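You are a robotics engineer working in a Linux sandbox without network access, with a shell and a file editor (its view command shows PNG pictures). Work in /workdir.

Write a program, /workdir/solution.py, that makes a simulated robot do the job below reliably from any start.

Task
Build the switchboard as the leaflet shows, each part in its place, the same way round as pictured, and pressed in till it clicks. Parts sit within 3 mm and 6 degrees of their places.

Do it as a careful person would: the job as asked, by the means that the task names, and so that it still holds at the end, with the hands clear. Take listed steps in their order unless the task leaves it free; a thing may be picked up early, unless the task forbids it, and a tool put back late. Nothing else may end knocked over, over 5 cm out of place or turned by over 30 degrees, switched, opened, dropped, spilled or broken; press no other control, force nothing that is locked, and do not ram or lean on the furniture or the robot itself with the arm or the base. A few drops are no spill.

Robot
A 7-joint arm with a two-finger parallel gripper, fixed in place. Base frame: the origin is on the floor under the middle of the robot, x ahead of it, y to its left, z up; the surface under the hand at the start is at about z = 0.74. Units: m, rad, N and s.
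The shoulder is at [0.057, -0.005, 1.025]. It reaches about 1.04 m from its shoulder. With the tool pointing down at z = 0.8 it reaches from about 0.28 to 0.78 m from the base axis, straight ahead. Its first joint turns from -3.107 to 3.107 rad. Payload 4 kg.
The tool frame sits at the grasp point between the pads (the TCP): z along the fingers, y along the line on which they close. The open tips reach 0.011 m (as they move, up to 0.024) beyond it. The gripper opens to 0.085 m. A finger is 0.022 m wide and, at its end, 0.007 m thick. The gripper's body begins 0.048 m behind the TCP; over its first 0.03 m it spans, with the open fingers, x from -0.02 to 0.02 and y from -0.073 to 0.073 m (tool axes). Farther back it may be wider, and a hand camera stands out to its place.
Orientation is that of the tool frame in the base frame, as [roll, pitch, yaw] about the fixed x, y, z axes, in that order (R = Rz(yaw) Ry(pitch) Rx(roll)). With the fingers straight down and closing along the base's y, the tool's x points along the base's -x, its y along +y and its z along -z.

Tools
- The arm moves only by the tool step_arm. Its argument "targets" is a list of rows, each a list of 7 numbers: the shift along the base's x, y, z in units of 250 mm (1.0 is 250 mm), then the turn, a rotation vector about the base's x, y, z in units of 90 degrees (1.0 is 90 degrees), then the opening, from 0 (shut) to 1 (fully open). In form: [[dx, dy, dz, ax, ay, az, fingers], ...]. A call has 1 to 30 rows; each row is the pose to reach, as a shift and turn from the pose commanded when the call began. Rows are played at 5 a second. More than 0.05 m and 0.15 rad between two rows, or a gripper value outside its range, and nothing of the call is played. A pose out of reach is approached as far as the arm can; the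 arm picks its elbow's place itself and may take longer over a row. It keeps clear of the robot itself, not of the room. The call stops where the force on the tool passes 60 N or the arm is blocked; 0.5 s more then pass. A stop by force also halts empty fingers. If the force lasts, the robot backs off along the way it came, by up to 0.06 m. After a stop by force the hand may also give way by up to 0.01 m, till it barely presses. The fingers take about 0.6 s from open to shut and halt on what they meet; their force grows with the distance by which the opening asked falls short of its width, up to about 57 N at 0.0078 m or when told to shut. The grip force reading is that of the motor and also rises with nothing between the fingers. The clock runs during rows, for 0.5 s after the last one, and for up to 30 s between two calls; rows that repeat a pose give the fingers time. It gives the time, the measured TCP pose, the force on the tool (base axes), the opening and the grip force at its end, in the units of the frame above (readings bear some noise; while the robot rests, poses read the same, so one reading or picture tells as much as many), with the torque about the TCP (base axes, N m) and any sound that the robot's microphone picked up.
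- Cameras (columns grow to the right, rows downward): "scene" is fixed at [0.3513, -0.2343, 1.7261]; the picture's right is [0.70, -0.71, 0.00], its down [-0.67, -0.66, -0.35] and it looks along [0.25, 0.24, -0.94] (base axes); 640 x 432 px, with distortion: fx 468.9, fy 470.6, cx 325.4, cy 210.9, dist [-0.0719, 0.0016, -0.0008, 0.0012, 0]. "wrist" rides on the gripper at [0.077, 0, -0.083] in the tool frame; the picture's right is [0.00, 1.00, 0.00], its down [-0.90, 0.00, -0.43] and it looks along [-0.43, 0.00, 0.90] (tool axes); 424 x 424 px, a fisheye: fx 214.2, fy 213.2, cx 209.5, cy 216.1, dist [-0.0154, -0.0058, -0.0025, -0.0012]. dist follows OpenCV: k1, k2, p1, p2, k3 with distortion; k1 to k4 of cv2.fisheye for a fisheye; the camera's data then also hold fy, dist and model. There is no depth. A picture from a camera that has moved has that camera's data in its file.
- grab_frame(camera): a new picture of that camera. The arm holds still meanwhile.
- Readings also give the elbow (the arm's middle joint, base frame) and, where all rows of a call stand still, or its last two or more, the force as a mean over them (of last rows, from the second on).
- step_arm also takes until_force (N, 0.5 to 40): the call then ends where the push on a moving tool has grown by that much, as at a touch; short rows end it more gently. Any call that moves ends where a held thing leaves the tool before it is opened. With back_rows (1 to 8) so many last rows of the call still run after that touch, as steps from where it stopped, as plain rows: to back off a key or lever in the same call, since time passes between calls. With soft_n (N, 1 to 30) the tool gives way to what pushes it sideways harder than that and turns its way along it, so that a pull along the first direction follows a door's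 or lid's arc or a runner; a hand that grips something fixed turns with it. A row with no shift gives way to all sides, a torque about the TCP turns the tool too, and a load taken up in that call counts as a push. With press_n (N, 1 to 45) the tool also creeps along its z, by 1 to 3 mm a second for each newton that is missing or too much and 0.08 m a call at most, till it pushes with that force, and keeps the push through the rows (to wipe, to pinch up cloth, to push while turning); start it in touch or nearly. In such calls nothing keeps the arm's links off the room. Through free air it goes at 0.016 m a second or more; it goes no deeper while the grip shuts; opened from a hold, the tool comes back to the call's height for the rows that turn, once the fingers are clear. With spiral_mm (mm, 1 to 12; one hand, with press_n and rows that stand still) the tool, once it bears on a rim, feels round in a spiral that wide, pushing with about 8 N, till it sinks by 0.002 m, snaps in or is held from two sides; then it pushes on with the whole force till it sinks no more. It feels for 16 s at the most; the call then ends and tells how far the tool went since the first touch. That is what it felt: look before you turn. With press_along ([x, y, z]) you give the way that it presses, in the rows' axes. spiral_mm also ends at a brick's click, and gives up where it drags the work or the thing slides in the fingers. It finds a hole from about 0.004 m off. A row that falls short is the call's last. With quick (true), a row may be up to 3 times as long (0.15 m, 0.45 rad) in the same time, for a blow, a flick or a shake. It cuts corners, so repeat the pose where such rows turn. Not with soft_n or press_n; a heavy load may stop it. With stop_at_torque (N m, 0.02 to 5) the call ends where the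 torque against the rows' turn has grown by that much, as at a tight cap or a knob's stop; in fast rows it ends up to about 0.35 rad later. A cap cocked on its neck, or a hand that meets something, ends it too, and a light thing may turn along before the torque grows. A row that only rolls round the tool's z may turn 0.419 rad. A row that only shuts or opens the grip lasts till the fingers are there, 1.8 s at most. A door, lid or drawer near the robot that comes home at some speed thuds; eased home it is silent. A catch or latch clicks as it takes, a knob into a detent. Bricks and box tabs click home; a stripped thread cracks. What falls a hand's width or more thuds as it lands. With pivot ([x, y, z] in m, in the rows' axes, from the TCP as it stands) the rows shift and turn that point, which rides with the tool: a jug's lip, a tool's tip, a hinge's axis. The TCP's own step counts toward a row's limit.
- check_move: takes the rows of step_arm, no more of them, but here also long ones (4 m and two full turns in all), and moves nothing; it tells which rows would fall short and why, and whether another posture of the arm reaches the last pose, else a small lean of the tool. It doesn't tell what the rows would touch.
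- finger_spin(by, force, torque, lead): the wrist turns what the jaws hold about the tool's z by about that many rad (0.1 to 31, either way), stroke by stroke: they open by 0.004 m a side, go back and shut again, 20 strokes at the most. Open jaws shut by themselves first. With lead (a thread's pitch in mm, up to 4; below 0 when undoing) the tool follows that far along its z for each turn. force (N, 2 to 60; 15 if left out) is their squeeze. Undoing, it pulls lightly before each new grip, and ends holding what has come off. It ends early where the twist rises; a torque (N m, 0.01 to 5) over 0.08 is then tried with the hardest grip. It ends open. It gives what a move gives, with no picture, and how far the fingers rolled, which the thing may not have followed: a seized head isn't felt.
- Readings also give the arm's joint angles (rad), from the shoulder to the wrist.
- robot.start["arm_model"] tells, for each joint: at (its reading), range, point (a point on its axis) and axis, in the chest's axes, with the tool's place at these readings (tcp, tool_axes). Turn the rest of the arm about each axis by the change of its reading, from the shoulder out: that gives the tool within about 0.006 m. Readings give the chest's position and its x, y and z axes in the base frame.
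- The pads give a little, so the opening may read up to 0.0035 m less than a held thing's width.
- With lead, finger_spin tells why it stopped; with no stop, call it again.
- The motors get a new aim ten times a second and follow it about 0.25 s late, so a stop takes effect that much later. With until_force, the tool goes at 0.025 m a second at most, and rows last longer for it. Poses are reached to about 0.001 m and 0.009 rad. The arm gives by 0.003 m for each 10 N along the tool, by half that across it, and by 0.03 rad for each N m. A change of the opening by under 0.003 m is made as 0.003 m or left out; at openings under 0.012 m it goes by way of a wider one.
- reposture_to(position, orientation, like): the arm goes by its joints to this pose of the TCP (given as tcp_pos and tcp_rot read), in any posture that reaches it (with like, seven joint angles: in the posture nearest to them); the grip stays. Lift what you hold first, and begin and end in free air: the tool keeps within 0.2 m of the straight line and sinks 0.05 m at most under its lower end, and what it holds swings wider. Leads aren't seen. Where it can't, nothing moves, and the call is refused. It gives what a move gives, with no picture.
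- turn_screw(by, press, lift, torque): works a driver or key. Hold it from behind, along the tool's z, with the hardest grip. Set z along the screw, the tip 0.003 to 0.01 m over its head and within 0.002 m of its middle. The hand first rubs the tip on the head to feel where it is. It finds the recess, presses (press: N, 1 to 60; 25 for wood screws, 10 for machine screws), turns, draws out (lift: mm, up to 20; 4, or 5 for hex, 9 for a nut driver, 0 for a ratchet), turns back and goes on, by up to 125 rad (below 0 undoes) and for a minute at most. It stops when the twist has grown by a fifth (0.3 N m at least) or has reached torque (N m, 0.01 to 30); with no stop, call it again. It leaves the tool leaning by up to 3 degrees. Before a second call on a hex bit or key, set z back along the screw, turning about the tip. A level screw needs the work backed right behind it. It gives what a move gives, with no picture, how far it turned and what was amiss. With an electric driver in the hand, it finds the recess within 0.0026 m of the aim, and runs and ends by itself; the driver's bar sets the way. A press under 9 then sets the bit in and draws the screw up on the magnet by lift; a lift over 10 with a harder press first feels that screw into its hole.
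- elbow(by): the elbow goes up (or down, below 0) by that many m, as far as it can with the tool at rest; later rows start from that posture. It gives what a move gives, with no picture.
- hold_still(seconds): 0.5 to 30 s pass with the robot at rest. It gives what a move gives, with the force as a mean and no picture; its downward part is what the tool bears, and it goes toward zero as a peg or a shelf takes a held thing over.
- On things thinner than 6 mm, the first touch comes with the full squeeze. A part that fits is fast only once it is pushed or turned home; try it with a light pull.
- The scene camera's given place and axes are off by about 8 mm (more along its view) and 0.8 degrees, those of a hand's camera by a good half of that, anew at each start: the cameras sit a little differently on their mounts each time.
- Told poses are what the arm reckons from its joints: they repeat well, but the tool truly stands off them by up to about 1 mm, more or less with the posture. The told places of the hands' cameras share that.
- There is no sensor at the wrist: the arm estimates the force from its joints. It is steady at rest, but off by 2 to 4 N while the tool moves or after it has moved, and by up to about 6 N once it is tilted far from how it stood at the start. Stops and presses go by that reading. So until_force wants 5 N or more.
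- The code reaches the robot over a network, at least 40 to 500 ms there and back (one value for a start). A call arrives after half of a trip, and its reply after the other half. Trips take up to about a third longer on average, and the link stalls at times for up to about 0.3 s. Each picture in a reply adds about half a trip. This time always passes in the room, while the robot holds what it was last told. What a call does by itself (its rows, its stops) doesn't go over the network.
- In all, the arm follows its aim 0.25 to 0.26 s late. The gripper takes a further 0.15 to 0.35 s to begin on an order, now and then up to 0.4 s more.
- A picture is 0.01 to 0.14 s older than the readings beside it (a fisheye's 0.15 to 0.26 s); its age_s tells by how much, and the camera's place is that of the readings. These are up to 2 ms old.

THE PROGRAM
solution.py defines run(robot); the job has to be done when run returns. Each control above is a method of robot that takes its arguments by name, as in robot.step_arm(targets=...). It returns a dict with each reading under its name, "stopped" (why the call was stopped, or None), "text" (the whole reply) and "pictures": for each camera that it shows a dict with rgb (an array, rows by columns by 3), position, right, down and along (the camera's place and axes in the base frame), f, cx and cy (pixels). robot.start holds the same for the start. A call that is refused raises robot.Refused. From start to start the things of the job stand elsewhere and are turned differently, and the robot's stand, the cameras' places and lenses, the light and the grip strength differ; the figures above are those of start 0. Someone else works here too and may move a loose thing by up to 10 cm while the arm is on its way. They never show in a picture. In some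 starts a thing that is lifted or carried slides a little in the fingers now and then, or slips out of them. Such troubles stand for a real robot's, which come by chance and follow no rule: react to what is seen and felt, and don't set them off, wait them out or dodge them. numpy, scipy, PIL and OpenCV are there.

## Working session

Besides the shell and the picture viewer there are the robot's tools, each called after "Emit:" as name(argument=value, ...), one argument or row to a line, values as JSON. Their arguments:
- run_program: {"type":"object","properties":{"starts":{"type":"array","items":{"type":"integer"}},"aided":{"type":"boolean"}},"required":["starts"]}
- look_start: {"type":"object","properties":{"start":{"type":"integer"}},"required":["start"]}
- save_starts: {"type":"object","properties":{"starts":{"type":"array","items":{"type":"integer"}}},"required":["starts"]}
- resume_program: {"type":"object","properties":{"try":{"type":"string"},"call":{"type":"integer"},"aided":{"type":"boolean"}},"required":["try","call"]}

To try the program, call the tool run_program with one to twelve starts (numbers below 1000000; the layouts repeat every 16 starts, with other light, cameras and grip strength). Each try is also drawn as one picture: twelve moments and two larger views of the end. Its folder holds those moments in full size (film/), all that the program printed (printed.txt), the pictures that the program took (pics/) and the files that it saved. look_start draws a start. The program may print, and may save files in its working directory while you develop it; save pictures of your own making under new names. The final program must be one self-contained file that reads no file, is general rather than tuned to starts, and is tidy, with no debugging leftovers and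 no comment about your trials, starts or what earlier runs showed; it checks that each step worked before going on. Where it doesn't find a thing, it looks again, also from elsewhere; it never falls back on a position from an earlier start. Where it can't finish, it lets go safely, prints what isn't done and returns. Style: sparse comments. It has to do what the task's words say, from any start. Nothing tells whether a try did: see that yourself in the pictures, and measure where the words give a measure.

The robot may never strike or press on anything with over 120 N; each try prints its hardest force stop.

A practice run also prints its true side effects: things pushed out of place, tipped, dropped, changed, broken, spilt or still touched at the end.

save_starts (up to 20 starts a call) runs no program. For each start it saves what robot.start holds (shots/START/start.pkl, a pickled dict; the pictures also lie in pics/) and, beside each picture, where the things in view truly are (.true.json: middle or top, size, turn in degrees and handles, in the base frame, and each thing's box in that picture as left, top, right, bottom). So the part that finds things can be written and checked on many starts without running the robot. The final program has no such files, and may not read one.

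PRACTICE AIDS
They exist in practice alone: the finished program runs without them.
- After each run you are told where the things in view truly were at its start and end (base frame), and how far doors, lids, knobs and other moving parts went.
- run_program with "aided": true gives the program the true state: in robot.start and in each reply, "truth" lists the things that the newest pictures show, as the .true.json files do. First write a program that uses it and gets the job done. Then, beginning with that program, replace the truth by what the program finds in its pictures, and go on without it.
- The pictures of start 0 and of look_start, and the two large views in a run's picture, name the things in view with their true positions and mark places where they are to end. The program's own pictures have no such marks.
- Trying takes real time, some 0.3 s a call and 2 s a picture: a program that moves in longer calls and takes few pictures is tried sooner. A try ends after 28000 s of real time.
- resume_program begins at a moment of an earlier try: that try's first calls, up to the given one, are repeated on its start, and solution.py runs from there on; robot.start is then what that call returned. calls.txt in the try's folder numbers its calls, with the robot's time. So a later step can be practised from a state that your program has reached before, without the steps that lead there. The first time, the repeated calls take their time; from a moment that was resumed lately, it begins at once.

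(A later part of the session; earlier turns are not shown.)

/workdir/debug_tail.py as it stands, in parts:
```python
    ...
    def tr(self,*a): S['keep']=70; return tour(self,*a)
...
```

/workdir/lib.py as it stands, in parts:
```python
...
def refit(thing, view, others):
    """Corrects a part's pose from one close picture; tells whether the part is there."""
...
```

Emit:
run_program(
  starts=[0,19],
  aided=true,
)

```text
start 0: the program ran to its end; ended at 1856 s after 836 calls; force stops 0; side effects: none; picture: runs/015_start0/film.png
truly, at the start (base frame, m): module frame middle [0.534, -0.011, 0.754], turned -165.0 degrees; light switch module middle [0.723, 0.265, 0.751], turned 113.0 degrees; light switch module middle [0.799, 0.324, 0.751], turned -60.0 degrees; light switch module middle [0.748, -0.001, 0.751], turned 137.0 degrees; light switch module middle [0.683, -0.248, 0.751], turned -131.0 degrees; fan dimmer module middle [0.673, -0.157, 0.761], turned -93.0 degrees; pilot lamp module middle [0.736, 0.189, 0.751], turned 31.0 degrees; fuse module middle [0.693, 0.056, 0.757], turned -88.0 degrees; bell push module middle [0.736, -0.088, 0.757], turned -72.0 degrees; light switch module middle [0.867, -0.223, 0.751], turned -71.0 degrees; socket module middle [0.732, 0.111, 0.756], turned -71.0 degrees; dimmer knob middle [0.687, -0.307, 0.747], turned -91.0 degrees; cover plate middle [0.486, -0.24, 0.752], turned 12.0 degrees; plate rest middle [0.572, -0.01, 0.745], turned -90.0 degrees; inlet elbow middle [0.517, 0.382, 0.77], turned -90.0 degrees
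truly, at the end (base frame, m): module frame middle [0.575, 0.2, 0.781], turned -90.0 degrees; light switch module middle [0.723, 0.265, 0.751], turned 113.0 degrees; light switch module middle [0.799, 0.324, 0.751], turned -60.0 degrees; light switch module middle [0.424, 0.198, 0.758], turned -91.0 degrees; light switch module middle [0.611, 0.256, 0.783], turned -90.0 degrees; fan dimmer module middle [0.673, -0.157, 0.761], turned -93.0 degrees; pilot lamp module middle [0.736, 0.189, 0.751], turned 31.0 degrees; fuse module middle [0.693, 0.056, 0.757], turned -88.0 degrees; bell push module middle [0.736, -0.088, 0.757], turned -72.0 degrees; light switch module middle [0.867, -0.223, 0.751], turned -71.0 degrees; socket module middle [0.732, 0.111, 0.756], turned -71.0 degrees; dimmer knob middle [0.687, -0.307, 0.747], turned -91.0 degrees; cover plate middle [0.486, -0.24, 0.752], turned 12.0 degrees; plate rest middle [0.572, -0.01, 0.745], turned -90.0 degrees; plate rest middle [0.552, -0.219, 0.745], turned -84.0 degrees; inlet elbow middle [0.517, 0.382, 0.77], turned -90.0 degrees
frame: clicked in
trying again: the switch did not click
trying again: the switch did not click
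trying again: the switch did not click
trying again: the switch did not click
trying again: the switch is no longer there
trying again: the switch did not click
trying again: the switch did not click
trying again: the switch did not click
trying again: the switch does not go in
trying again: the switch did not click
trying again: the switch did not click
trying again: the switch did not click
trying again: the switch did not click
trying again: the switch does not go in
trying again: the switch did not click
stopped: the switch could not be built in
not done: switch, switch, switch, switch, dimmer, bell push, fuse, lamp, socket, switch, cover, knob
robot 1856s real 1231s cpu 226s pics 276

start 19: the program ran to its end; ended at 3322 s after 1385 calls; force stops 0; side effects: none; picture: runs/015_start19/film.png
truly, at the start (base frame, m): module frame middle [0.474, -0.089, 0.751], turned 170.0 degrees; light switch module middle [0.729, 0.135, 0.757], turned -86.0 degrees; light switch module middle [0.682, -0.029, 0.751], turned 70.0 degrees; light switch module middle [0.742, -0.148, 0.751], turned -39.0 degrees; light switch module middle [0.705, -0.421, 0.751], turned 72.0 degrees; fan dimmer module middle [0.738, 0.072, 0.761], turned -60.0 degrees; pilot lamp module middle [0.71, 0.222, 0.751], turned 95.0 degrees; fuse module middle [0.72, 0.277, 0.751], turned 66.0 degrees; bell push module middle [0.818, -0.292, 0.751], turned 123.0 degrees; light switch module middle [0.717, -0.295, 0.751], turned 66.0 degrees; socket module middle [0.791, 0.266, 0.756], turned 65.0 degrees; dimmer knob middle [0.888, -0.301, 0.747], turned -76.0 degrees; cover plate middle [0.541, -0.334, 0.754], turned 16.0 degrees; plate rest middle [0.572, -0.32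, 0.745], turned -90.0 degrees; plate rest middle [0.553, -0.13, 0.745], turned -99.0 degrees
truly, at the end (base frame, m): module frame middle [0.575, 0.1, 0.781], turned -90.0 degrees; light switch module middle [0.612, 0.133, 0.782], turned -90.0 degrees; light switch module middle [0.612, 0.156, 0.783], turned -90.0 degrees; light switch module middle [0.423, 0.101, 0.758], turned -89.0 degrees; light switch module middle [0.705, -0.421, 0.751], turned 72.0 degrees; fan dimmer module middle [0.738, 0.072, 0.761], turned -60.0 degrees; pilot lamp module middle [0.71, 0.222, 0.751], turned 95.0 degrees; fuse module middle [0.72, 0.277, 0.751], turned 66.0 degrees; bell push module middle [0.818, -0.292, 0.751], turned 123.0 degrees; light switch module middle [0.717, -0.295, 0.751], turned 66.0 degrees; socket module middle [0.791, 0.266, 0.756], turned 65.0 degrees; dimmer knob middle [0.888, -0.301, 0.747], turned -76.0 degrees; cover plate middle [0.541, -0.334, 0.754], turned 16.0 degrees; plate rest middle [0.553, -0.13, 0.745], turned -99.0 degrees; inlet elbow middle [0.517, 0.282, 0.77], turned -90.0 degrees; filter spout middle [0.623, 0.273, 0.828], turned -90.0 degrees
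frame: clicked in
switch: clicked in
trying again: the switch did not click
trying again: the switch does not go in
trying again: the switch does not go in
trying again: the switch does not go in
trying again: the switch did not click
trying again: the switch does not go in
trying again: the switch does not go in
trying again: the switch does not go in
trying again: the switch does not go in
trying again: the switch does not go in
trying again: the switch did not click
trying again: the switch does not go in
trying again: the switch does not go in
trying again: the switch did not click
trying again: the switch does not go in
trying again: the switch does not go in
trying again: the switch did not click
trying again: the switch does not go in
trying again: the switch does not go in
stopped: the switch could not be built in
not done: switch, switch, switch, dimmer, bell push, fuse, lamp, socket, switch, cover, knob
robot 3322s real 2773s cpu 270s pics 414
```

```bash
cd /workdir; head -105 runs/015_start0/trace.txt | cut -c1-260
```

```text
   8.2 reposture  [450.0,30.0,1020.0 y180 l0,0]  -> None tcp [450.1,29.7,1019.6 y180 l0,0] F [-1.0, 0.0, 1.0] w 85.1 clicks 0 q [0.0, 0.2, -0.0, 1.7, 0.0, 1.2, -0.1]  (0.0s)
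  12.1 travel  [671.6,-192.7,953.9 y163 l0,10]  -> None tcp [671.4,-192.2,953.6 y163 l0,10] F [-0.0, -0.0, 2.0] w 85.1 clicks 0 q [-0.2, 0.7, 0.1, 1.1, -0.1, 1.2, 0.1]  (0.0s)
  14.9 travel  [669.3,-52.7,953.9 y175 l-0,10]  -> None tcp [669.0,-52.9,953.9 y175 l0,10] F [-0.0, -2.0, 0.0] w 85.1 clicks 0 q [-0.1, 0.7, 0.1, 1.2, -0.1, 1.1, 0.0]  (0.0s)
  17.7 travel  [669.6,86.6,953.9 y-172 l-0,10]  -> None tcp [669.7,86.5,954.2 y-172 l-0,10] F [-1.0, -1.0, 1.0] w 85.1 clicks 0 q [0.1, 0.7, 0.0, 1.2, -0.0, 1.1, 0.0]  (0.0s)
  20.6 travel  [672.6,227.0,953.9 y-161 l-0,10]  -> None tcp [672.7,226.9,954.4 y-161 l-0,10] F [-0.0, -3.0, 1.0] w 85.1 clicks 0 q [0.3, 0.8, -0.0, 1.0, 0.0, 1.2, -0.0]  (0.0s)
  23.4 travel  [640.0,369.6,953.9 y-150 l0,10]  -> None tcp [639.9,369.5,953.9 y-150 l0,10] F [-1.0, -2.0, 0.0] w 85.1 clicks 0 q [0.6, 0.9, -0.1, 0.8, 0.1, 1.3, -0.1]  (0.0s)
  26.6 travel  [427.2,369.6,953.9 y-150 l0,10]  -> None tcp [427.1,369.5,953.7 y-150 l0,10] F [-0.0, -2.0, 1.0] w 85.1 clicks 0 q [0.8, 0.5, -0.1, 1.6, 0.1, 0.9, -0.4]  (0.0s)
  29.6 travel  [421.4,180.0,953.9 y-164 l0,10]  -> None tcp [421.5,180.0,953.7 y-164 l-0,10] F [-1.0, -3.0, 1.0] w 85.1 clicks 0 q [0.5, 0.2, 0.0, 2.0, 0.0, 0.8, -0.2]  (0.0s)
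  32.6 travel  [419.1,-6.3,953.9 y179 l0,10]  -> None tcp [418.7,-6.4,953.6 y180 l-0,10] F [-1.0, -2.0, 1.0] w 85.1 clicks 0 q [0.2, 0.1, 0.2, 2.1, -0.0, 0.8, 0.1]  (0.0s)
  35.6 travel  [421.6,-192.7,953.9 y163 l0,10]  -> None tcp [421.5,-193.2,953.7 y163 l0,10] F [1.0, -1.0, 0.0] w 85.1 clicks 0 q [-0.2, 0.2, 0.4, 1.9, -0.2, 0.8, 0.4]  (0.0s)
  40.9 travel  [583.3,109.1,935.9 y90 l0,-20]  -> None tcp [583.4,109.0,936.2 y90 l-0,-20] F [-2.0, -4.0, 2.0] w 85.1 clicks 0 q [0.3, 0.6, 0.5, 1.4, -0.7, 1.3, -1.2]  (0.0s)
  44.7 travel  [590.9,183.7,936.4 y130 l-0,25]  -> None tcp [591.0,184.5,936.7 y130 l-0,25] F [-0.0, -2.0, -2.0] w 85.1 clicks 0 q [0.9, 0.7, 0.7, 1.4, 0.0, 1.0, -1.3]  (0.0s)
  48.4 travel  [604.5,192.6,935.9 y180 l-0,20]  -> None tcp [604.2,192.8,935.6 y180 l0,20] F [-2.0, -2.0, -2.0] w 85.1 clicks 0 q [0.6, 0.5, 0.3, 1.6, -0.0, 0.7, -0.4]  (0.0s)
  52.2 travel  [629.1,246.9,934.5 y-130 l-0,-10]  -> None tcp [629.3,246.6,933.8 y-130 l-0,-10] F [-1.0, -4.0, -1.0] w 85.1 clicks 0 q [0.4, 1.0, 0.0, 0.6, 0.1, 1.7, 0.4]  (0.0s)
  56.1 travel  [580.0,213.5,935.9 y-80 l-0,20]  -> None tcp [579.8,213.2,936.1 y-80 l-0,20] F [0.0, -2.0, 2.0] w 85.1 clicks 0 q [-0.0, 0.7, -0.4, 1.3, -0.1, 1.1, 1.5]  (0.0s)
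  59.7 travel  [529.8,257.0,935.9 y-50 l0,-20]  -> None tcp [530.5,257.2,936.0 y-50 l0,-20] F [1.0, -1.0, 0.0] w 85.1 clicks 0 q [0.6, 0.6, -0.2, 1.4, 0.5, 1.2, 1.3]  (0.0s)
  59.7 take_stock   -> None 
          <box [576.9, 198.4, 762.0] up[-0.0, 0.0, 1.0] yaw -90 m 0.00>
          <frame [534.6, -13.5, 755.3] up[-0.01, -0.01, 1.0] yaw -166 m 0.78> TRUE d [-0.6, 2.5, -1.3] yaw -165.0 tilt 0
          <cover [485.4, -242.3, 751.2] up[-0.06, 0.04, 1.0] yaw -168 m 0.87> TRUE d [0.6, 2.3, 0.8] yaw 12.0 tilt 4
          <dimmer [672.8, -159.8, 761.0] up[0.0, 0.0, 1.0] yaw 86 m 0.87> TRUE d [0.2, 2.8, 0.0] yaw -93.0 tilt 0
          <switch [801.5, 321.1, 750.6] up[1.0, 0.0, 0.07] yaw -61 m 0.86> TRUE d [-2.5, 2.9, 0.4] yaw -60.0 tilt 85
          <switch [724.6, 262.6, 750.6] up[1.0, 0.0, 0.07] yaw 113 m 0.81> TRUE d [-1.6, 2.4, 0.4] yaw 113.0 tilt 85
          <switch [682.6, -250.8, 750.6] up[1.0, 0.0, 0.07] yaw -130 m 0.81> TRUE d [0.4, 2.8, 0.4] yaw -131.0 tilt 85
          <switch [866.7, -226.1, 750.6] up[1.0, 0.0, 0.07] yaw -70 m 0.80> TRUE d [0.3, 3.1, 0.4] yaw -71.0 tilt 85
          <lamp [738.0, 186.2, 750.6] up[-1.0, 0.0, 0.07] yaw -150 m 0.77> TRUE d [-2.0, 2.8, 0.4] yaw 31.0 tilt 85
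          <bell push [736.2, -91.3, 757.5] up[0.0, 0.0, 1.0] yaw -73 m 0.72> TRUE d [-0.2, 3.3, -0.5] yaw -72.0 tilt 0
          <socket [733.3, 107.6, 756.1] up[0.0, 0.0, 1.0] yaw -71 m 0.71> TRUE d [-1.3, 3.4, -0.1] yaw -71.0 tilt 0
          <knob [686.4, -310.2, 747.5] up[0.0, 0.0, 1.0] yaw 111 m 0.71> TRUE d [0.6, 3.2, -0.5] yaw -91.0 tilt 0
          <switch [748.6, -3.8, 750.6] up[1.0, 0.0, 0.07] yaw 138 m 0.70> TRUE d [-0.6, 2.8, 0.4] yaw 137.0 tilt 85
          <fuse [694.0, 53.7, 757.0] up[0.0, 0.0, 1.0] yaw -89 m 0.66> TRUE d [-1.0, 2.3, 0.0] yaw -88.0 tilt 0 (11.2s)
  59.7 choose  frame [576.9,198.4,776.5 y-90 l-0,0] -> <frame [534.6, -13.5, 755.3] up[-0.01, -0.01, 1.0] yaw -166 m 0.78> <grip y w33.0 o46.0 c0.0> [576.9,198.4,776.5 y-90 l-0,0] True  (0.0s)
  59.7 pick  <frame [534.6, -13.5, 755.3] up[-0.01, -0.01, 1.0] yaw -166 m 0.78> <grip y w33.0 o46.0 c0.0>
  74.3  fingers  46.0 -> None tcp [529.7,256.6,935.9 y-50 l0,-20] F [-1.0, -1.0, -2.0] w 46.4 clicks 0 q [0.6, 0.6, -0.2, 1.4, 0.5, 1.2, 1.3]  (0.0s)
  79.7  travel  [490.8,-25.5,845.3 y-166 l-0,1]  -> None tcp [490.2,-25.6,845.1 y-166 l-0,1] F [1.0, -2.0, 1.0] w 46.0 clicks 0 q [0.0, 0.5, 0.2, 1.9, -0.1, 0.7, 0.4]  (0.0s)
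  79.7  refit <frame [534.6, -13.5, 755.3] up[-0.01, -0.01, 1.0] yaw -166 m 0.78>   -> True <frame [535.8, -14.1, 753.9] up[-0.0, -0.0, 1.0] yaw -166 m 0.92> pic 16 TRUE d [-1.8, 3.1, 0.1] yaw -165.0 tilt 0 {0: 1.84, 180: 1.71} (0.2s)
  84.1  feel  [492.2,-25.3,774.4 y-166 l-0,0] -> False tcp [492.3,-25.5,774.3 y-166 l-0,0] F [-1.0, -1.0, -1.0] w 46.0 clicks 0 q [0.0, 0.7, 0.1, 1.9, -0.2, 0.6, 0.5]  (0.0s)
  84.1  refit <frame [535.8, -14.1, 753.9] up[-0.0, -0.0, 1.0] yaw -166 m 0.92>   -> True <frame [535.8, -14.8, 754.1] up[0.0, -0.0, 1.0] yaw -166 m 0.90> pic 17 TRUE d [-1.8, 3.8, -0.1] yaw -165.0 tilt 0 {0: 1.79, 180: 1.76} (0.2s)
  86.8  fingers  0 -> None tcp [492.3,-25.5,774.4 y-166 l-0,0] F [-1.0, -2.0, 1.0] w 33.4 clicks 0 q [0.0, 0.7, 0.1, 1.9, -0.2, 0.6, 0.5]  (0.0s)
  88.4 insert  [576.9,198.4,776.5 y-90 l-0,0] <grip y w33.0 o46.0 c0.0>
  92.2  travel  [576.6,153.5,830.5 y-90 l0,0]    -> None tcp [576.6,153.6,830.4 y-91 l0,0] F [-1.0, -2.0, 0.0] w 33.1 clicks 0 q [0.2, 0.8, -0.2, 1.5, 0.2, 0.9, 1.2]  (0.0s)
  92.2   refit_held <frame [577.2, 198.5, 810.3] up[-0.0, 0.0, 1.0] yaw -91 m 0.90>  [576.6,153.6,830.4 y-91 l0,0]  -> True <frame [580.0, 199.0, 810.4] up[-0.0, 0.01, 1.0] yaw -90 m 0.89> pic 18 TRUE d [-4.0, 0.0, -0.4] yaw -90.0 tilt 1 {0: 1.76, 180: 1.72} (
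  92.2  aim  [576.9,198.4,776.5 y-90 l-0,0] -> [577.6,198.4,776.5 y-90 l-0,0] [574.3,153.0,800.6 y-91 l-0,0] hand <frame [580.0, 199.0, 810.4] up[-0.0, 0.01, 1.0] yaw -90 m 0.89> tcp [576.6,153.6,830.4 y-91 l0,0] (0.2s)
  95.8  feel  [574.3,153.0,800.6 y-91 l-0,0] -> False tcp [575.2,154.6,802.8 y-91 l-0,0] F [-2.0, 0.0, 4.0] w 33.1 clicks 0 q [0.2, 0.8, -0.2, 1.5, 0.2, 0.9, 1.2]  (0.0s)
  97.8  fingers  39.5 -> None tcp [575.2,154.6,802.8 y-91 l-0,0] F [-2.0, -3.0, 1.0] w 39.1 clicks 0 q [0.2, 0.8, -0.2, 1.5, 0.2, 0.9, 1.2]  (0.0s)
  99.1 press  <frame [577.6, 198.4, 780.5] up[-0.0, 0.0, 1.0] yaw -90 m 0.89> 0
 100.9  fingers  0 -> None tcp [574.2,153.4,830.6 y-91 l-0,0] F [-2.0, -2.0, 0.0] w 0.0 clicks 0 q [0.2, 0.8, -0.2, 1.5, 0.2, 0.9, 1.2]  (0.0s)
 102.9  travel  [577.6,198.4,838.8 y-90 l0,0]  -> None tcp [577.5,198.6,838.3 y-91 l0,0] F [-1.0, -1.0, -1.0] w 0.0 clicks 0 q [0.3, 0.8, -0.2, 1.4, 0.2, 1.0, 1.1]  (0.0s)
 105.5  feel  [577.6,198.4,807.8 y-90 l0,0] -> False tcp [577.9,198.4,810.0 y-91 l-0,-0] F [-2.0, -3.0, 3.0] w 0.0 clicks 0 q [0.3, 0.8, -0.2, 1.4, 0.2, 0.9, 1.1]  (0.0s)
 107.7  push  25 -> None tcp [578.4,199.0,809.8 y-90 l0,0] F [-9.0, -5.0, 25.0] w 0.0 clicks 0 q [0.3, 0.8, -0.2, 1.4, 0.2, 0.9, 1.1]  (0.0s)
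 109.8   ## heard: snap
 109.8  push  35 -> None tcp [577.9,198.9,808.6 y-90 l0,-0] F [-14.0, -7.0, 35.0] w 0.0 clicks 1 q [0.3, 0.8, -0.2, 1.4, 0.2, 0.9, 1.1]  (0.0s)
 111.2 choose  switch [613.3,254.4,764.5 y-90 l-0,0] -> <switch [682.6, -250.8, 750.6] up[1.0, 0.0, 0.07] yaw -130 m 0.81> <grip y w44.3 o58.3 c0.0> [434.3,187.7,749.3 y-45 l10,0] False  (1.2s)
 111.2 pick  <switch [682.6, -250.8, 750.6] up[1.0, 0.0, 0.07] yaw -130 m 0.81> <grip y w44.3 o58.3 c0.0>
 114.2  fingers  58.3 -> None tcp [577.8,198.0,832.7 y-91 l-0,-0] F [-1.0, -2.0, -1.0] w 58.9 clicks 1 q [0.3, 0.8, -0.2, 1.4, 0.2, 1.0, 1.1]  (0.0s)
 118.2  travel  [686.2,-246.6,835.2 y-130 l-0,4]  -> None tcp [685.8,-246.4,834.9 y-130 l-0,4] F [-0.0, -2.0, -0.0] w 58.9 clicks 1 q [-0.4, 1.1, -0.1, 0.8, 0.0, 1.3, 1.3]  (0.0s)
 118.2  refit <switch [682.6, -250.8, 750.6] up[1.0, 0.0, 0.07] yaw -130 m 0.81>   -> True <switch [685.2, -249.6, 750.6] up[1.0, 0.0, 0.07] yaw -131 m 0.82> pic 19 TRUE d [-2.2, 1.6, 0.4] yaw -131.0 tilt 85 {0: 1.65, 180: 1.31} (0.1s)
 122.5  feel  [690.1,-244.0,765.2 y-131 l-0,4] -> False tcp [689.5,-244.1,765.0 y-131 l-0,4] F [-1.0, 0.0, 1.0] w 58.9 clicks 1 q [-0.4, 1.1, -0.1, 0.9, 0.0, 1.1, 1.3]  (0.0s)
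 122.5  refit <switch [685.2, -249.6, 750.6] up[1.0, 0.0, 0.07] yaw -131 m 0.82>   -> True <switch [685.1, -250.1, 750.6] up[1.0, 0.0, 0.07] yaw -131 m 0.75> pic 20 TRUE d [-2.1, 2.1, 0.4] yaw -131.0 tilt 85 {0: 1.58, 180: 1.15} (0.1s)
 125.4  fingers  0 -> None tcp [689.7,-244.1,765.7 y-131 l-0,4] F [-1.0, 0.0, 1.0] w 44.5 clicks 1 q [-0.4, 1.1, -0.1, 0.9, 0.0, 1.1, 1.3]  (0.0s)
 126.9 lay  [434.3,187.7,749.3 y-45 l10,0] 58.3
 131.3  travel  [417.9,203.9,835.6 y-44 l-0,4]    -> None tcp [417.7,204.0,835.6 y-44 l-0,5] F [0.0, -3.0, -0.0] w 44.5 clicks 1 q [0.1, 0.6, -0.5, 1.9, 0.3, 0.7, 1.6]  (0.0s)
 134.3  feel  [416.5,205.2,764.7 y-44 l-0,4] -> False tcp [417.0,205.3,765.8 y-44 l-0,4] F [-1.0, -2.0, 2.0] w 44.5 clicks 1 q [0.2, 0.7, -0.4, 1.9, 0.4, 0.6, 1.6]  (0.0s)
 136.1  fingers  58.3 -> None tcp [416.9,205.2,764.6 y-44 l-0,4] F [-1.0, -2.0, 1.0] w 58.1 clicks 1 q [0.2, 0.7, -0.4, 1.9, 0.4, 0.6, 1.6]  (0.0s)
 137.6 choose  switch [613.3,254.4,764.5 y-90 l-0,0] -> <switch [422.0, 200.0, 750.6] up[1.0, 0.0, 0.07] yaw -45 m 0.75> <grip y w44.3 o58.3 c0.6> [422.0,200.0,740.0 y-45 l0,0] False  (1.4s)
 137.6 pick  <switch [422.0, 200.0, 750.6] up[1.0, 0.0, 0.07] yaw -45 m 0.75> <grip y w44.3 o58.3 c0.6>
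 142.2  travel  [393.5,228.5,827.4 y-45 l-0,-46]  -> None tcp [393.3,228.7,826.9 y-45 l-0,-45] F [1.0, -2.0, -0.0] w 58.1 clicks 1 q [1.2, 0.8, 0.0, 1.9, 0.9, 1.0, 0.5]  (0.0s)
 142.2  refit <switch [422.0, 200.0, 750.6] up[1.0, 0.0, 0.07] yaw -45 m 0.75>   -> True <switch [425.5, 201.5, 750.6] up[1.0, 0.0, 0.07] yaw -45 m 0.80> pic 21 TRUE d [-2.5, -1.5, 0.4] yaw -45.0 tilt 85 {0: 1.56, 180: 1.13} (0.1s)
 146.4  feel  [409.7,217.5,764.9 y-45 l-0,-46] -> False tcp [409.9,217.6,764.5 y-45 l-0,-46] F [0.0, -2.0, -3.0] w 58.1 clicks 1 q [1.2, 0.9, 0.1, 1.9, 1.0, 0.9, 0.4]  (0.0s)
 146.4  refit <switch [425.5, 201.5, 750.6] up[1.0, 0.0, 0.07] yaw -45 m 0.80>   -> True <switch [426.3, 199.9, 750.6] up[1.0, 0.0, 0.07] yaw -47 m 0.77> pic 22 TRUE d [-3.3, 0.1, 0.4] yaw -45.0 tilt 85 {0: 1.55, 180: 0.84} (0.1s)
 149.3  fingers  0 -> None tcp [409.9,217.9,765.0 y-45 l-0,-45] F [0.0, -2.0, -3.0] w 44.5 clicks 1 q [1.2, 0.9, 0.1, 1.9, 1.0, 0.9, 0.4]  (0.0s)
 150.8 lay  [422.0,200.0,740.0 y-45 l0,0] 58.3
 155.0  travel  [439.2,176.7,846.8 y-44 l3,40]    -> None tcp [439.7,177.0,847.5 y-44 l3,40] F [-1.0, -2.0, -0.0] w 44.5 clicks 1 q [-0.3, 0.9, -0.7, 1.6, -0.1, 1.1, 2.2]  (0.0s)
 157.9  feel  [429.6,189.9,781.8 y-44 l3,40] -> False tcp [429.3,189.9,782.0 y-44 l2,40] F [-2.0, -3.0, 3.0] w 44.5 clicks 1 q [-0.3, 1.0, -0.7, 1.6, -0.0, 1.0, 2.2]  (0.0s)
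 159.7  fingers  58.3 -> None tcp [429.3,189.9,782.0 y-44 l2,40] F [-2.0, -2.0, 3.0] w 58.1 clicks 1 q [-0.3, 1.0, -0.7, 1.6, -0.0, 1.0, 2.2]  (0.0s)
 161.3 choose  switch [613.3,254.4,764.5 y-90 l-0,0] -> <switch [422.0, 200.0, 757.5] up[0.0, 0.0, 1.0] yaw -45 m 0.77> <grip y w44.3 o58.3 c0.0> [613.3,254.4,764.5 y-90 l-0,0] True  (0.2s)
 161.3 pick  <switch [422.0, 200.0, 757.5] up[0.0, 0.0, 1.0] yaw -45 m 0.77> <grip y w44.3 o58.3 c0.0>
 169.3  travel  [422.0,200.0,853.0 y135 l0,0]  -> None tcp [422.0,200.1,852.3 y135 l-0,-0] F [-2.0, -1.0, -0.0] w 58.1 clicks 1 q [1.1, 0.6, 0.9, 1.9, -0.6, 0.9, -0.7]  (0.1s)
 169.3  refit <switch [422.0, 200.0, 757.5] up[0.0, 0.0, 1.0] yaw -45 m 0.77>   -> True <switch [418.9, 197.4, 757.5] up[0.0, 0.0, 1.0] yaw -45 m 0.73> pic 23 TRUE d [2.1, 2.6, 0.5] yaw -45.0 tilt 0 {0: 1.47, 180: 1.07} (0.1s)
 173.7  feel  [418.9,197.4,783.0 y135 l0,0] -> False tcp [418.7,196.9,783.2 y135 l-0,-0] F [0.0, -2.0, 1.0] w 58.1 clicks 1 q [1.0, 0.7, 0.8, 2.0, -0.8, 0.7, -0.6]  (0.0s)
 173.7  refit <switch [418.9, 197.4, 757.5] up[0.0, 0.0, 1.0] yaw -45 m 0.73>   -> True <switch [418.3, 197.5, 757.5] up[0.0, 0.0, 1.0] yaw -45 m 0.72> pic 24 TRUE d [2.7, 2.5, 0.5] yaw -45.0 tilt 0 {0: 1.43, 180: 1.08} (0.1s)
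 176.4  fingers  0 -> None tcp [418.7,197.0,783.3 y135 l-0,-0] F [-0.0, -2.0, 1.0] w 44.5 clicks 1 q [1.0, 0.7, 0.8, 2.0, -0.8, 0.7, -0.6]  (0.0s)
 178.0 insert  [613.3,254.4,764.5 y-90 l-0,0] <grip y w44.3 o58.3 c0.0>
 181.0  travel  [613.3,253.8,854.8 y90 l-0,-0]    -> None tcp [612.9,253.6,855.4 y90 l-0,0] F [0.0, -2.0, -2.0] w 44.5 clicks 1 q [0.8, 1.0, 1.0, 1.2, -0.8, 1.3, -1.5]  (0.0s)
 181.0   refit_held <switch [613.1, 254.2, 829.6] up[-0.0, 0.01, 1.0] yaw -91 m 0.72>  [612.9,253.6,855.4 y90 l-0,0]  -> True <switch [611.6, 255.8, 827.4] up[-0.02, -0.0, 1.0] yaw -91 m 0.62> pic 25 TRUE d [1.4, -1.8, 2.6] yaw -90.0 tilt 0 {0: 0.99, 180: 0.59
 181.0  aim  [613.3,254.4,764.5 y-90 l-0,0] -> [612.8,255.5,765.4 y-90 l0,0] [614.1,253.9,810.9 y90 l-0,1] hand <switch [611.6, 255.8, 827.4] up[-0.02, -0.0, 1.0] yaw -91 m 0.62> tcp [612.9,253.6,855.4 y90 l-0,0] (0.2s)
 184.9  feel  [614.1,253.9,810.9 y90 l-0,1] -> True tcp [614.1,254.0,828.0 y90 l-0,1] F [-1.0, -2.0, 2.0] w 44.5 clicks 1 q [0.8, 1.1, 1.0, 1.2, -0.8, 1.3, -1.5] stopped in row 1: the force on the tool changed by as much a (0.0s)
 188.1  travel  [614.1,253.9,857.9 y90 l-0,1]    -> None tcp [614.0,254.0,857.6 y90 l-0,1] F [0.0, -2.0, -1.0] w 44.5 clicks 1 q [0.8, 1.0, 1.0, 1.1, -0.8, 1.4, -1.5]  (0.0s)
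 188.1   refit_held <switch [612.6, 255.6, 829.5] up[0.0, -0.0, 1.0] yaw -90 m 0.62>  [614.0,254.0,857.6 y90 l-0,1]  -> True <switch [611.5, 254.1, 832.9] up[-0.01, -0.02, 1.0] yaw -89 m 0.81> pic 26 TRUE d [2.5, -0.1, -0.9] yaw -90.0 tilt 1 {0: 1.14, 180: 0.8
 188.1  aim  [613.3,254.4,764.5 y-90 l-0,0] -> [612.8,255.7,765.5 y-90 l0,0] [614.9,256.0,807.7 y89 l-1,2] hand <switch [611.5, 254.1, 832.9] up[-0.01, -0.02, 1.0] yaw -89 m 0.81> tcp [614.0,254.0,857.6 y90 l-0,1] (0.2s)
 191.9  feel  [614.9,256.0,807.7 y89 l-1,2] -> True tcp [614.8,255.9,827.7 y89 l-2,2] F [-1.0, -2.0, 1.0] w 44.5 clicks 1 q [0.9, 1.1, 1.0, 1.2, -0.8, 1.3, -1.5] stopped in row 1: the force on the tool changed by as much a (0.0s)
 200.3   ## stopped stopped in row 7: it sank and bears again, or is held from two sides; the commanded pose is now the measured one
 200.3  push  10 -> None tcp [610.4,256.3,814.0 y89 l-1,1] F [-1.0, -1.0, 2.0] w 44.5 clicks 1 q [0.9, 1.1, 0.9, 1.2, -0.8, 1.2, -1.5] stopped in row 7: it sank and bears again, or is held from t (0.0s)
 201.8  fingers  50.8 -> None tcp [610.3,256.3,814.0 y89 l-1,1] F [-1.0, -1.0, 1.0] w 51.3 clicks 1 q [0.9, 1.1, 0.9, 1.2, -0.8, 1.2, -1.5]  (0.0s)
 203.2 press  <switch [612.8, 255.7, 783.0] up[0.0, 0.0, 1.0] yaw -90 m 0.81> 1
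 204.8  fingers  0 -> None tcp [610.8,256.3,844.1 y89 l-1,1] F [-2.0, -2.0, -1.0] w 0.0 clicks 1 q [0.9, 1.0, 1.0, 1.2, -0.8, 1.3, -1.5]  (0.0s)
 212.1   reposture  [470.0,127.9,1010.0 y82 l0,0]  -> None tcp [470.4,128.0,1009.6 y82 l0,0] F [-1.0, -2.0, 2.0] w 0.0 clicks 1 q [0.3, 0.3, 0.0, 1.6, -0.0, 1.2, -2.0]  (0.0s)
 215.2  travel  [612.8,255.8,853.4 y90 l0,0]  -> None tcp [612.6,255.4,853.5 y90 l-0,0] F [-1.0, -2.0, -2.0] w 0.0 clicks 1 q [0.4, 0.9, -0.0, 1.1, 0.0, 1.1, -2.0]  (0.0s)
 218.2  feel  [612.8,255.8,822.4 y90 l0,0] -> True tcp [613.6,255.5,828.3 y90 l-0,0] F [-1.0, -2.0, 0.0] w 0.0 clicks 1 q [0.4, 0.9, -0.0, 1.1, 0.0, 1.1, -2.0] stopped in row 1: the force on the tool changed by as much a (0.0s)
 220.4  push  25 -> None tcp [614.9,255.8,826.8 y90 l-1,0] F [-8.0, -7.0, 26.0] w 0.0 clicks 1 q [0.4, 0.9, 0.0, 1.2, 0.0, 1.1, -2.0]  (0.0s)
 222.6  push  35 -> None tcp [614.8,255.8,826.7 y90 l-1,-0] F [-12.0, -9.0, 35.0] w 0.0 clicks 1 q [0.4, 0.9, 0.0, 1.2, 0.0, 1.1, -2.0]  (0.0s)
 224.8  push  45 -> None tcp [614.8,255.8,826.5 y90 l-1,0] F [-16.0, -11.0, 45.0] w 0.0 clicks 1 q [0.4, 0.9, 0.0, 1.2, 0.0, 1.1, -2.0]  (0.0s)
 226.1 press !! Lost the switch did not click
 226.1 put_down 
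 226.1 search 
```

```bash
cd /workdir && grep -E "^ *[0-9.]+ +(press|push|## heard|feel.*w 0.0)|<switch \[61[0-3].*TRUE d[^p]*$" runs/015_start0/trace.txt | sed -e 's/ q \[.*//' -e 's/-> None//' | cut -c1-170 | sed -n 6,50p; echo; grep -E "box \[" runs/015_start19/trace.txt | head -1;  grep -E "^ *[0-9.]+ +(press|push|## heard|feel.*w 0.0)" runs/015_start19/trace.txt | sed -e 's/ q \[.*//' -e 's/-> None//' | cut -c1-170 | head -30
```

```text
 181.0   refit_held <switch [613.1, 254.2, 829.6] up[-0.0, 0.01, 1.0] yaw -91 m 0.72>  [612.9,253.6,855.4 y90 l-0,0]  -> True <switch [611.6, 255.8, 827.4] up[-0.02, -0.0
 188.1   refit_held <switch [612.6, 255.6, 829.5] up[0.0, -0.0, 1.0] yaw -90 m 0.62>  [614.0,254.0,857.6 y90 l-0,1]  -> True <switch [611.5, 254.1, 832.9] up[-0.01, -0.02
 200.3  push  10  tcp [610.4,256.3,814.0 y89 l-1,1] F [-1.0, -1.0, 2.0] w 44.5 clicks 1
 203.2 press  <switch [612.8, 255.7, 783.0] up[0.0, 0.0, 1.0] yaw -90 m 0.81> 1
 218.2  feel  [612.8,255.8,822.4 y90 l0,0] -> True tcp [613.6,255.5,828.3 y90 l-0,0] F [-1.0, -2.0, 0.0] w 0.0 clicks 1
 220.4  push  25  tcp [614.9,255.8,826.8 y90 l-1,0] F [-8.0, -7.0, 26.0] w 0.0 clicks 1
 222.6  push  35  tcp [614.8,255.8,826.7 y90 l-1,-0] F [-12.0, -9.0, 35.0] w 0.0 clicks 1
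 224.8  push  45  tcp [614.8,255.8,826.5 y90 l-1,0] F [-16.0, -11.0, 45.0] w 0.0 clicks 1
 226.1 press !! Lost the switch did not click
 286.1 press  <switch [613.3, 254.4, 782.0] up[-0.0, 0.0, 1.0] yaw -90 m 0.41> 1
 304.4  feel  [613.3,254.3,821.4 y-90 l0,0] -> True tcp [613.3,254.5,827.6 y-91 l-0,0] F [-1.0, -2.0, 1.0] w 0.0 clicks 1
 306.6  push  25  tcp [613.6,254.8,827.1 y-91 l0,0] F [-9.0, -5.0, 25.0] w 0.0 clicks 1
 308.8  push  35  tcp [613.6,254.8,826.9 y-91 l0,0] F [-12.0, -7.0, 34.0] w 0.0 clicks 1
 310.9  push  45  tcp [613.6,254.9,826.6 y-91 l0,0] F [-16.0, -9.0, 44.0] w 0.0 clicks 1
 312.3 press !! Lost the switch did not click
          <switch [613.8, 253.8, 788.2] up[0.06, 0.01, 1.0] yaw -90 m 0.57> TRUE d [-2.8, 2.2, -0.2] yaw -90.0 tilt 3 (13.6s)
 379.0 press  <switch [613.3, 254.4, 782.0] up[-0.0, 0.0, 1.0] yaw -90 m 0.57> 1
 401.1  feel  [613.3,254.3,821.4 y-90 l0,0] -> True tcp [614.0,253.8,827.4 y-91 l-0,-0] F [-2.0, -2.0, 2.0] w 0.0 clicks 1
 403.3  push  25  tcp [613.9,254.1,827.0 y-91 l0,-0] F [-10.0, -6.0, 26.0] w 0.0 clicks 1
 405.4  push  35  tcp [613.9,254.3,826.7 y-91 l0,-0] F [-13.0, -7.0, 35.0] w 0.0 clicks 1
 407.6  push  45  tcp [613.9,254.2,826.3 y-91 l0,-0] F [-18.0, -8.0, 45.0] w 0.0 clicks 1
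 409.0 press !! Lost the switch did not click
 468.9 press  <switch [613.3, 254.4, 782.0] up[-0.0, 0.0, 1.0] yaw -90 m 0.56> 1
 492.2  feel  [613.3,254.3,821.4 y-90 l0,0] -> True tcp [613.1,254.7,827.4 y-90 l-0,-0] F [-1.0, -3.0, 1.0] w 0.0 clicks 1
 494.4  push  25  tcp [613.2,254.9,826.9 y-90 l0,-0] F [-10.0, -6.0, 25.0] w 0.0 clicks 1
 496.6  push  35  tcp [613.2,255.1,826.7 y-90 l0,-0] F [-14.0, -7.0, 34.0] w 0.0 clicks 1
 498.7  push  45  tcp [613.2,255.2,826.4 y-90 l0,-0] F [-18.0, -9.0, 45.0] w 0.0 clicks 1
 500.1 press !! Lost the switch did not click
 685.6 press  <switch [613.3, 254.4, 782.0] up[-0.0, 0.0, 1.0] yaw -90 m 0.53> 1
 705.8  feel  [613.3,254.3,821.4 y-90 l0,0] -> True tcp [614.0,254.5,827.8 y-90 l-0,-0] F [-1.0, -2.0, 1.0] w 0.0 clicks 1
 708.0  push  25  tcp [614.1,254.4,827.0 y-90 l0,0] F [-8.0, -6.0, 26.0] w 0.0 clicks 1
 710.1  push  35  tcp [614.1,254.5,826.7 y-90 l0,-0] F [-12.0, -8.0, 35.0] w 0.0 clicks 1
 712.3  push  45  tcp [614.2,254.8,826.5 y-90 l0,0] F [-16.0, -9.0, 45.0] w 0.0 clicks 1
 713.7 press !! Lost the switch did not click
          <switch [613.4, 254.0, 787.9] up[0.07, -0.02, 1.0] yaw -91 m 0.57> TRUE d [-2.4, 3.0, 0.1] yaw -90.0 tilt 3 (10.5s)
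 773.9 press  <switch [613.3, 254.4, 782.0] up[-0.0, 0.0, 1.0] yaw -90 m 0.57> 1
 793.0  feel  [613.3,254.3,821.4 y-90 l0,0] -> True tcp [614.0,254.7,827.6 y-91 l0,0] F [-1.0, -2.0, 1.0] w 0.0 clicks 1
 795.2  push  25  tcp [614.0,254.9,827.0 y-91 l0,0] F [-7.0, -5.0, 24.0] w 0.0 clicks 1
 797.4  push  35  tcp [613.9,255.1,826.8 y-91 l1,0] F [-11.0, -7.0, 35.0] w 0.0 clicks 1
 799.6  push  45  tcp [613.9,255.2,826.5 y-91 l1,0] F [-15.0, -9.0, 45.0] w 0.0 clicks 1
 801.0 press !! Lost the switch did not click
          <switch [613.3, 254.2, 789.7] up[0.07, -0.04, 1.0] yaw -90 m 0.61> TRUE d [-2.3, 1.8, -1.7] yaw -90.0 tilt 3 (9.2s)
 855.0 press  <switch [613.3, 254.4, 782.0] up[-0.0, 0.0, 1.0] yaw -90 m 0.61> 1
 872.8  feel  [613.3,254.3,821.4 y-90 l0,0] -> False tcp [613.5,254.2,827.6 y-90 l0,0] F [-2.0, -2.0, 8.0] w 0.0 clicks 1
 874.9  push  25  tcp [613.6,254.4,827.1 y-90 l0,0] F [-9.0, -5.0, 24.0] w 0.0 clicks 1

          <box [575.1, 100.8, 763.0] up[-0.0, 0.0, 1.0] yaw -90 m 0.00>
  94.4 press  <frame [575.1, 100.8, 781.5] up[-0.0, 0.0, 1.0] yaw -90 m 0.87> 0
 100.0  feel  [575.1,100.8,808.8 y-90 l0,0] -> False tcp [575.2,101.2,810.6 y-90 l0,0] F [-0.0, 0.0, 3.0] w 0.0 clicks 0
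 102.1   ## heard: snap
 102.1  push  25  tcp [575.2,101.7,809.4 y-90 l0,0] F [-8.0, -1.0, 26.0] w 0.0 clicks 1
 159.9 press  <switch [611.2, 157.0, 784.2] up[0.0, -0.0, 1.0] yaw -90 m 0.77> 1
 165.6  feel  [611.2,157.0,823.6 y90 l0,0] -> True tcp [611.6,156.7,829.3 y90 l0,0] F [-0.0, -1.0, 1.0] w 0.0 clicks 1
 167.6  push  25  tcp [611.4,156.9,828.2 y90 l-0,0] F [-7.0, -3.0, 25.0] w 0.0 clicks 1
 169.7  push  35  tcp [611.5,156.7,827.4 y90 l-0,0] F [-10.0, -3.0, 34.0] w 0.0 clicks 1
 171.7   ## heard: snap
 171.7  push  45  tcp [610.7,156.5,822.3 y90 l-0,-0] F [-16.0, -4.0, 46.0] w 0.0 clicks 2
 214.3  push  10  tcp [612.4,136.0,820.9 y89 l1,2] F [-2.0, 1.0, 4.0] w 44.5 clicks 2
 237.9  push  10  tcp [610.3,136.2,818.9 y91 l-1,2] F [-1.0, -1.0, 10.0] w 44.5 clicks 2
 240.8 press  <switch [610.7, 134.3, 783.6] up[0.0, -0.0, 1.0] yaw -90 m 0.88> 2
 246.7  feel  [610.7,134.3,823.0 y90 l0,0] -> True tcp [611.2,133.7,829.6 y90 l-0,0] F [1.0, -1.0, 1.0] w 0.0 clicks 2
 248.7  push  25  tcp [611.9,134.3,828.0 y90 l-0,0] F [-8.0, -3.0, 25.0] w 0.0 clicks 2
 250.7  push  35  tcp [611.9,134.2,827.8 y90 l-0,-0] F [-11.0, -4.0, 34.0] w 0.0 clicks 2
 252.8  push  45  tcp [612.1,133.9,827.5 y90 l-1,-0] F [-14.0, -5.0, 45.0] w 0.0 clicks 2
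 254.0 press !! Lost the switch did not click
 394.2   ## heard: pop
 417.5  push  10  tcp [612.7,132.9,843.7 y90 l0,2] F [0.0, -2.0, 8.0] w 44.5 clicks 2
 440.9  push  10  tcp [612.6,134.2,843.6 y90 l0,3] F [-3.0, -2.0, 8.0] w 44.5 clicks 2
 464.3  push  10  tcp [612.6,132.9,843.8 y91 l1,3] F [-4.0, -1.0, 10.0] w 44.5 clicks 2
 487.4  push  10  tcp [613.1,133.4,843.3 y89 l0,2] F [1.0, -3.0, 7.0] w 44.5 clicks 2
 610.0  push  10  tcp [612.4,134.8,843.0 y89 l0,2] F [-2.0, -2.0, 11.0] w 44.5 clicks 2
 633.2  push  10  tcp [614.2,135.3,843.1 y90 l1,2] F [-3.0, 1.0, 8.0] w 44.5 clicks 2
 653.4   ## heard: snap
 653.4  push  10  tcp [612.1,130.3,843.2 y90 l0,2] F [-0.0, 0.0, 1.0] w 44.5 clicks 3
 676.7  push  10  tcp [613.8,136.1,842.9 y91 l1,2] F [-4.0, -1.0, 8.0] w 44.5 clicks 3
 794.8  push  10  tcp [613.1,136.6,843.7 y89 l1,2] F [-3.0, -1.0, 8.0] w 44.5 clicks 3
 818.0  push  10  tcp [615.2,135.7,843.5 y90 l1,2] F [-2.0, -1.0, 8.0] w 44.5 clicks 3
```

```bash
cd /workdir && cat > tr.sh <<'E'
#!/bin/bash
# usage: tr.sh run t0 t1 [grep -v pattern]
awk -v a=$2 -v b=$3 '{ if ($1 ~ /^[0-9.]+$/) t=$1+0; if (t>=a && t<=b) print }' runs/$1/trace.txt | grep -vE "${4:-travel|fingers|^  +<(box|cover|knob|lamp|fuse|socket|dimmer|bell|frame)}" | sed -E -e 's/ q \[[^]]*\]//' -e 's/-> None//' -e 's/\([0-9.]+s\)//' -e 's/stopped in row 1: the force on the tool changed by as much a/TOUCH/' -e 's/-0\.0\b/0/g' -e 's/\.0([], ])/\1/g' -e 's/up\[-?0, -?0, 1\] //g' -e 's/(refit(_held)?) <[^>]*>/\1/' -e 's/ l-?0,-?0\]/]/g' -e 's/  +/ /g' | cut -c1-230
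E
chmod +x tr.sh; ./tr.sh 015_start19 195 420; grep -n "" runs/015_start0/calls.txt | awk '$2>209 && $2<226'
```

```text
 197.2 feel [612.2,135.1,808.7 y91 l2,2] -> True tcp [612.6,136.3,822.5 y91 l2,2] F [-1, 0, 2] w 44.5 clicks 2 TOUCH 
 214.3 push 10 tcp [612.4,136,820.9 y89 l1,2] F [-2, 1, 4] w 44.5 clicks 2 
 217.2 refit_held [612.6,135.2,855.8 y91 l2,2] -> True <switch [611.1, 134.4, 830.9] up[-0.01, 0, 1] yaw -90 m 0.88> pic 29 TRUE d [0.9, -1.4, -0.9] yaw -89 tilt 2 {0: 1, 180: 0.78} 
 217.2 aim [611.1,134.5,765.5 y-90] -> [610.7,134.3,766.1 y-90] [612.3,135.3,808.5 y91 l2,2] hand <switch [611.1, 134.4, 830.9] up[-0.01, 0, 1] yaw -90 m 0.88> tcp [612.6,135.2,855.8 y91 l2,2] 
 220.7 feel [612.3,135.3,808.5 y91 l2,2] -> True tcp [612.5,136.4,823 y91 l2,2] F [0, 2, 0] w 44.5 clicks 2 TOUCH 
 237.9 push 10 tcp [610.3,136.2,818.9 y91 l-1,2] F [-1, -1, 10] w 44.5 clicks 2 
 240.8 press <switch [610.7, 134.3, 783.6] yaw -90 m 0.88> 2
 246.7 feel [610.7,134.3,823 y90] -> True tcp [611.2,133.7,829.6 y90] F [1, -1, 1] w 0 clicks 2 TOUCH 
 248.7 push 25 tcp [611.9,134.3,828 y90] F [-8, -3, 25] w 0 clicks 2 
 250.7 push 35 tcp [611.9,134.2,827.8 y90] F [-11, -4, 34] w 0 clicks 2 
 252.8 push 45 tcp [612.1,133.9,827.5 y90 l-1,-0] F [-14, -5, 45] w 0 clicks 2 
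 254 press !! Lost the switch did not click
 254 put_down 
 254 search 
 304.5 take_stock 
 <frame [575.1, 100.8, 781.5] yaw -90 m 0.87> TRUE d [-0.1, -0.8, -0.5] yaw -90 tilt 0
 <switch [611.1, 157, 783] yaw -90 m 0.77> TRUE d [-0.1, -1, 0] yaw -89 tilt 0
 <cover [541.5, -333.8, 754.4] yaw -164 m 0.86> TRUE d [-0.5, -0.2, -0.4] yaw 16 tilt 0
 <dimmer [738.7, 72.4, 761] yaw 120 m 0.92> TRUE d [-0.7, -0.4, 0] yaw -60 tilt 0
 <socket [791.8, 266.9, 756.1] yaw 65 m 0.89> TRUE d [-0.8, -0.9, -0.1] yaw 65 tilt 0
 <knob [889.8, -300.7, 747.5] yaw 158 m 0.88> TRUE d [-1.8, -0.3, -0.5] yaw -76 tilt 0
 <switch [705.6, -421.3, 750.6] up[1, 0, 0.07] yaw 71 m 0.86> TRUE d [-0.6, 0.3, 0.4] yaw 72 tilt 85
 <switch [717.5, -295.5, 750.6] up[1, 0, 0.07] yaw 66 m 0.85> TRUE d [-0.5, 0.5, 0.4] yaw 66 tilt 85
 <fuse [720.3, 277.9, 750.6] up[-1, 0, 0.07] yaw -115 m 0.85> TRUE d [-0.3, -0.9, 0.4] yaw 66 tilt 85
 <switch [742.6, -147.8, 750.6] up[1, 0, 0.07] yaw -38 m 0.85> TRUE d [-0.6, -0.2, 0.4] yaw -39 tilt 85
 <lamp [710.6, 222.5, 750.6] up[-1, 0, 0.07] yaw -86 m 0.82> TRUE d [-0.6, -0.5, 0.4] yaw 95 tilt 85
 <bell push [819, -292.5, 750.6] up[1, 0, 0.07] yaw 122 m 0.71> TRUE d [-1, 0.5, 0.4] yaw 123 tilt 85
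 <switch [595.1, 444.4, 757.5] yaw 177 m 0.48> TRUE d [15.9, -288.4, 25.5] yaw -89 tilt 0 
 304.5 choose switch [611.1,134.5,765.5 y-90] -> <switch [742.6, -147.8, 750.6] up[1, 0, 0.07] yaw -38 m 0.85> <grip y w44.3 o58.3 c0.6> [422,104,740 y135] False 
 304.5 pick <switch [742.6, -147.8, 750.6] up[1, 0, 0.07] yaw -38 m 0.85> <grip y w44.3 o58.3 c0.6>
 335 reposture [470,-61.4,1010 y144] tcp [469.7,-61.4,1009.8 y144] F [-1, 0, 0] w 58.3 clicks 2 
 340.2 refit -> True <switch [742, -147.4, 750.6] up[1, 0, 0.07] yaw -38 m 0.87> pic 45 TRUE d [0, -0.6, 0.4] yaw -39 tilt 85 {0: 1.75, 180: 1.5} 
 344 feel [724.3,-133.5,764.9 y142 l0,46] -> False tcp [724.5,-134.1,764.2 y142 l-0,46] F [-1, 1, 0] w 58.3 clicks 2 
 344 refit -> True <switch [741.9, -147.7, 750.6] up[1, 0, 0.07] yaw -38 m 0.84> pic 46 TRUE d [0.1, -0.3, 0.4] yaw -39 tilt 85 {0: 1.69, 180: 1.5} 
 347.7 lay [422,104,740 y135] 58.3
 360 feel [413.4,113,780 y-45 l-0,-40] -> False tcp [413,113.4,781.6 y-45 l-1,-40] F [-1, 0, 4] w 44.5 clicks 2 
 363.3 choose switch [611.1,134.5,765.5 y-90] -> <switch [422, 104, 757.5] yaw 135 m 0.84> <grip y w44.3 o58.3 c0.0> [611.1,134.5,765.5 y-90] True 
 363.3 pick <switch [422, 104, 757.5] yaw 135 m 0.84> <grip y w44.3 o58.3 c0.0>
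 371.9 reposture [470,52,1010 y-53] tcp [469.7,52.4,1009.9 y-52] F [-1, 0, -1] w 58 clicks 2 
 374.3 refit -> True <switch [422.6, 104.9, 757.5] yaw 135 m 0.84> pic 47 TRUE d [-0.6, 0.1, 0.5] yaw 135 tilt 0 {0: 1.71, 180: 1.22} 
 378.3 feel [422.6,104.9,783 y-45] -> False tcp [422.5,105.3,783.3 y-45] F [1, 0, 0] w 58 clicks 2 
 378.3 refit -> True <switch [423.9, 104.5, 757.5] yaw 135 m 0.73> pic 48 TRUE d [-1.9, 0.5, 0.5] yaw 135 tilt 0 {0: 1.55, 180: 1.1} 
 382 insert [611.1,134.5,765.5 y-90] <grip y w44.3 o58.3 c0.0>
 391 refit_held [611.5,132.8,855.5 y90] -> True <switch [610.7, 134.1, 830.5] up[-0.03, 0.01, 1] yaw -90 m 0.78> pic 49 TRUE d [0.3, -1.1, -0.5] yaw -90 tilt 0 {0: 1.03, 180: 0.71} 
 391 aim [611.1,134.5,765.5 y-90] -> [610.8,134.2,766.6 y-90] [612,133.7,809.1 y90 l1,2] hand <switch [610.7, 134.1, 830.5] up[-0.03, 0.01, 1] yaw -90 m 0.78> tcp [611.5,132.8,855.5 y90] 
 394.2 ## heard: pop
 394.2 feel [612,133.7,809.1 y90 l1,2] -> True tcp [612.5,134.6,845.7 y90 l1,1] F [0, 0, 0] w 44.5 clicks 2 TOUCH 
 397.1 refit_held [611.8,132.7,855.9 y90 l1,2] -> True <switch [610.6, 133.2, 830.9] yaw -90 m 0.72> pic 50 TRUE d [0.4, -1.2, 0.1] yaw -90 tilt 2 {0: 0.76, 180: 0.51} 
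 397.1 aim [611.1,134.5,765.5 y-90] -> [610.9,134.2,766.6 y-90] [612.2,133.6,809 y90 l1,2] hand <switch [610.6, 133.2, 830.9] yaw -90 m 0.72> tcp [611.8,132.7,855.9 y90 l1,2] 
 400.2 feel [612.2,133.6,809 y90 l1,2] -> True tcp [612.7,133.2,843.9 y90 l1,2] F [0, 0, 2] w 44.5 clicks 2 TOUCH 
 417.5 push 10 tcp [612.7,132.9,843.7 y90 l0,2] F [0, -2, 8] w 44.5 clicks 2 
101:101 212.1 s reposture_to
102:102 215.2 s step_arm
103:103 216.4 s step_arm
104:104 218.2 s step_arm
105:105 220.4 s step_arm
106:106 222.6 s step_arm
107:107 224.8 s step_arm
```

```bash
cd /workdir && cat > exp_press.py <<'E'
import numpy as np
def run(robot):
    S={'r':robot.start}
    def go(d,n=1,rep=1,**k):
        rows=[[*(np.array(d)/250*(i+1)/n),0,0,0,0] for i in range(n)]; rows+=[rows[-1]]*rep
        try: r=S['r']=robot.step_arm(targets=rows,**k)
        except robot.Refused as e: print('REFUSED',e); return
        print({a:b for a,b in k.items()},np.round(np.array(r['tcp_pos'])*1e3,1),np.round(np.degrees(r['tcp_rot']),1),'F',r['wrist_force'],(r['stopped'] or '')[:40],[x for x in r['text'].splitlines() if 'heard' in x])
    p=lambda:np.array(S['r']['tcp_pos'])*1e3
    go(np.array([611,256.2,834])-p(),2)
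    go([0,0,-10],1,0,until_force=7)
    MODE
E
sed 's/    MODE/    for f in 15,25,35,45: go([0,0,0],1,8,press_n=f,soft_n=1,press_along=[0,0,-1])/' exp_press.py > solution.py
```

```text
(no output)
```

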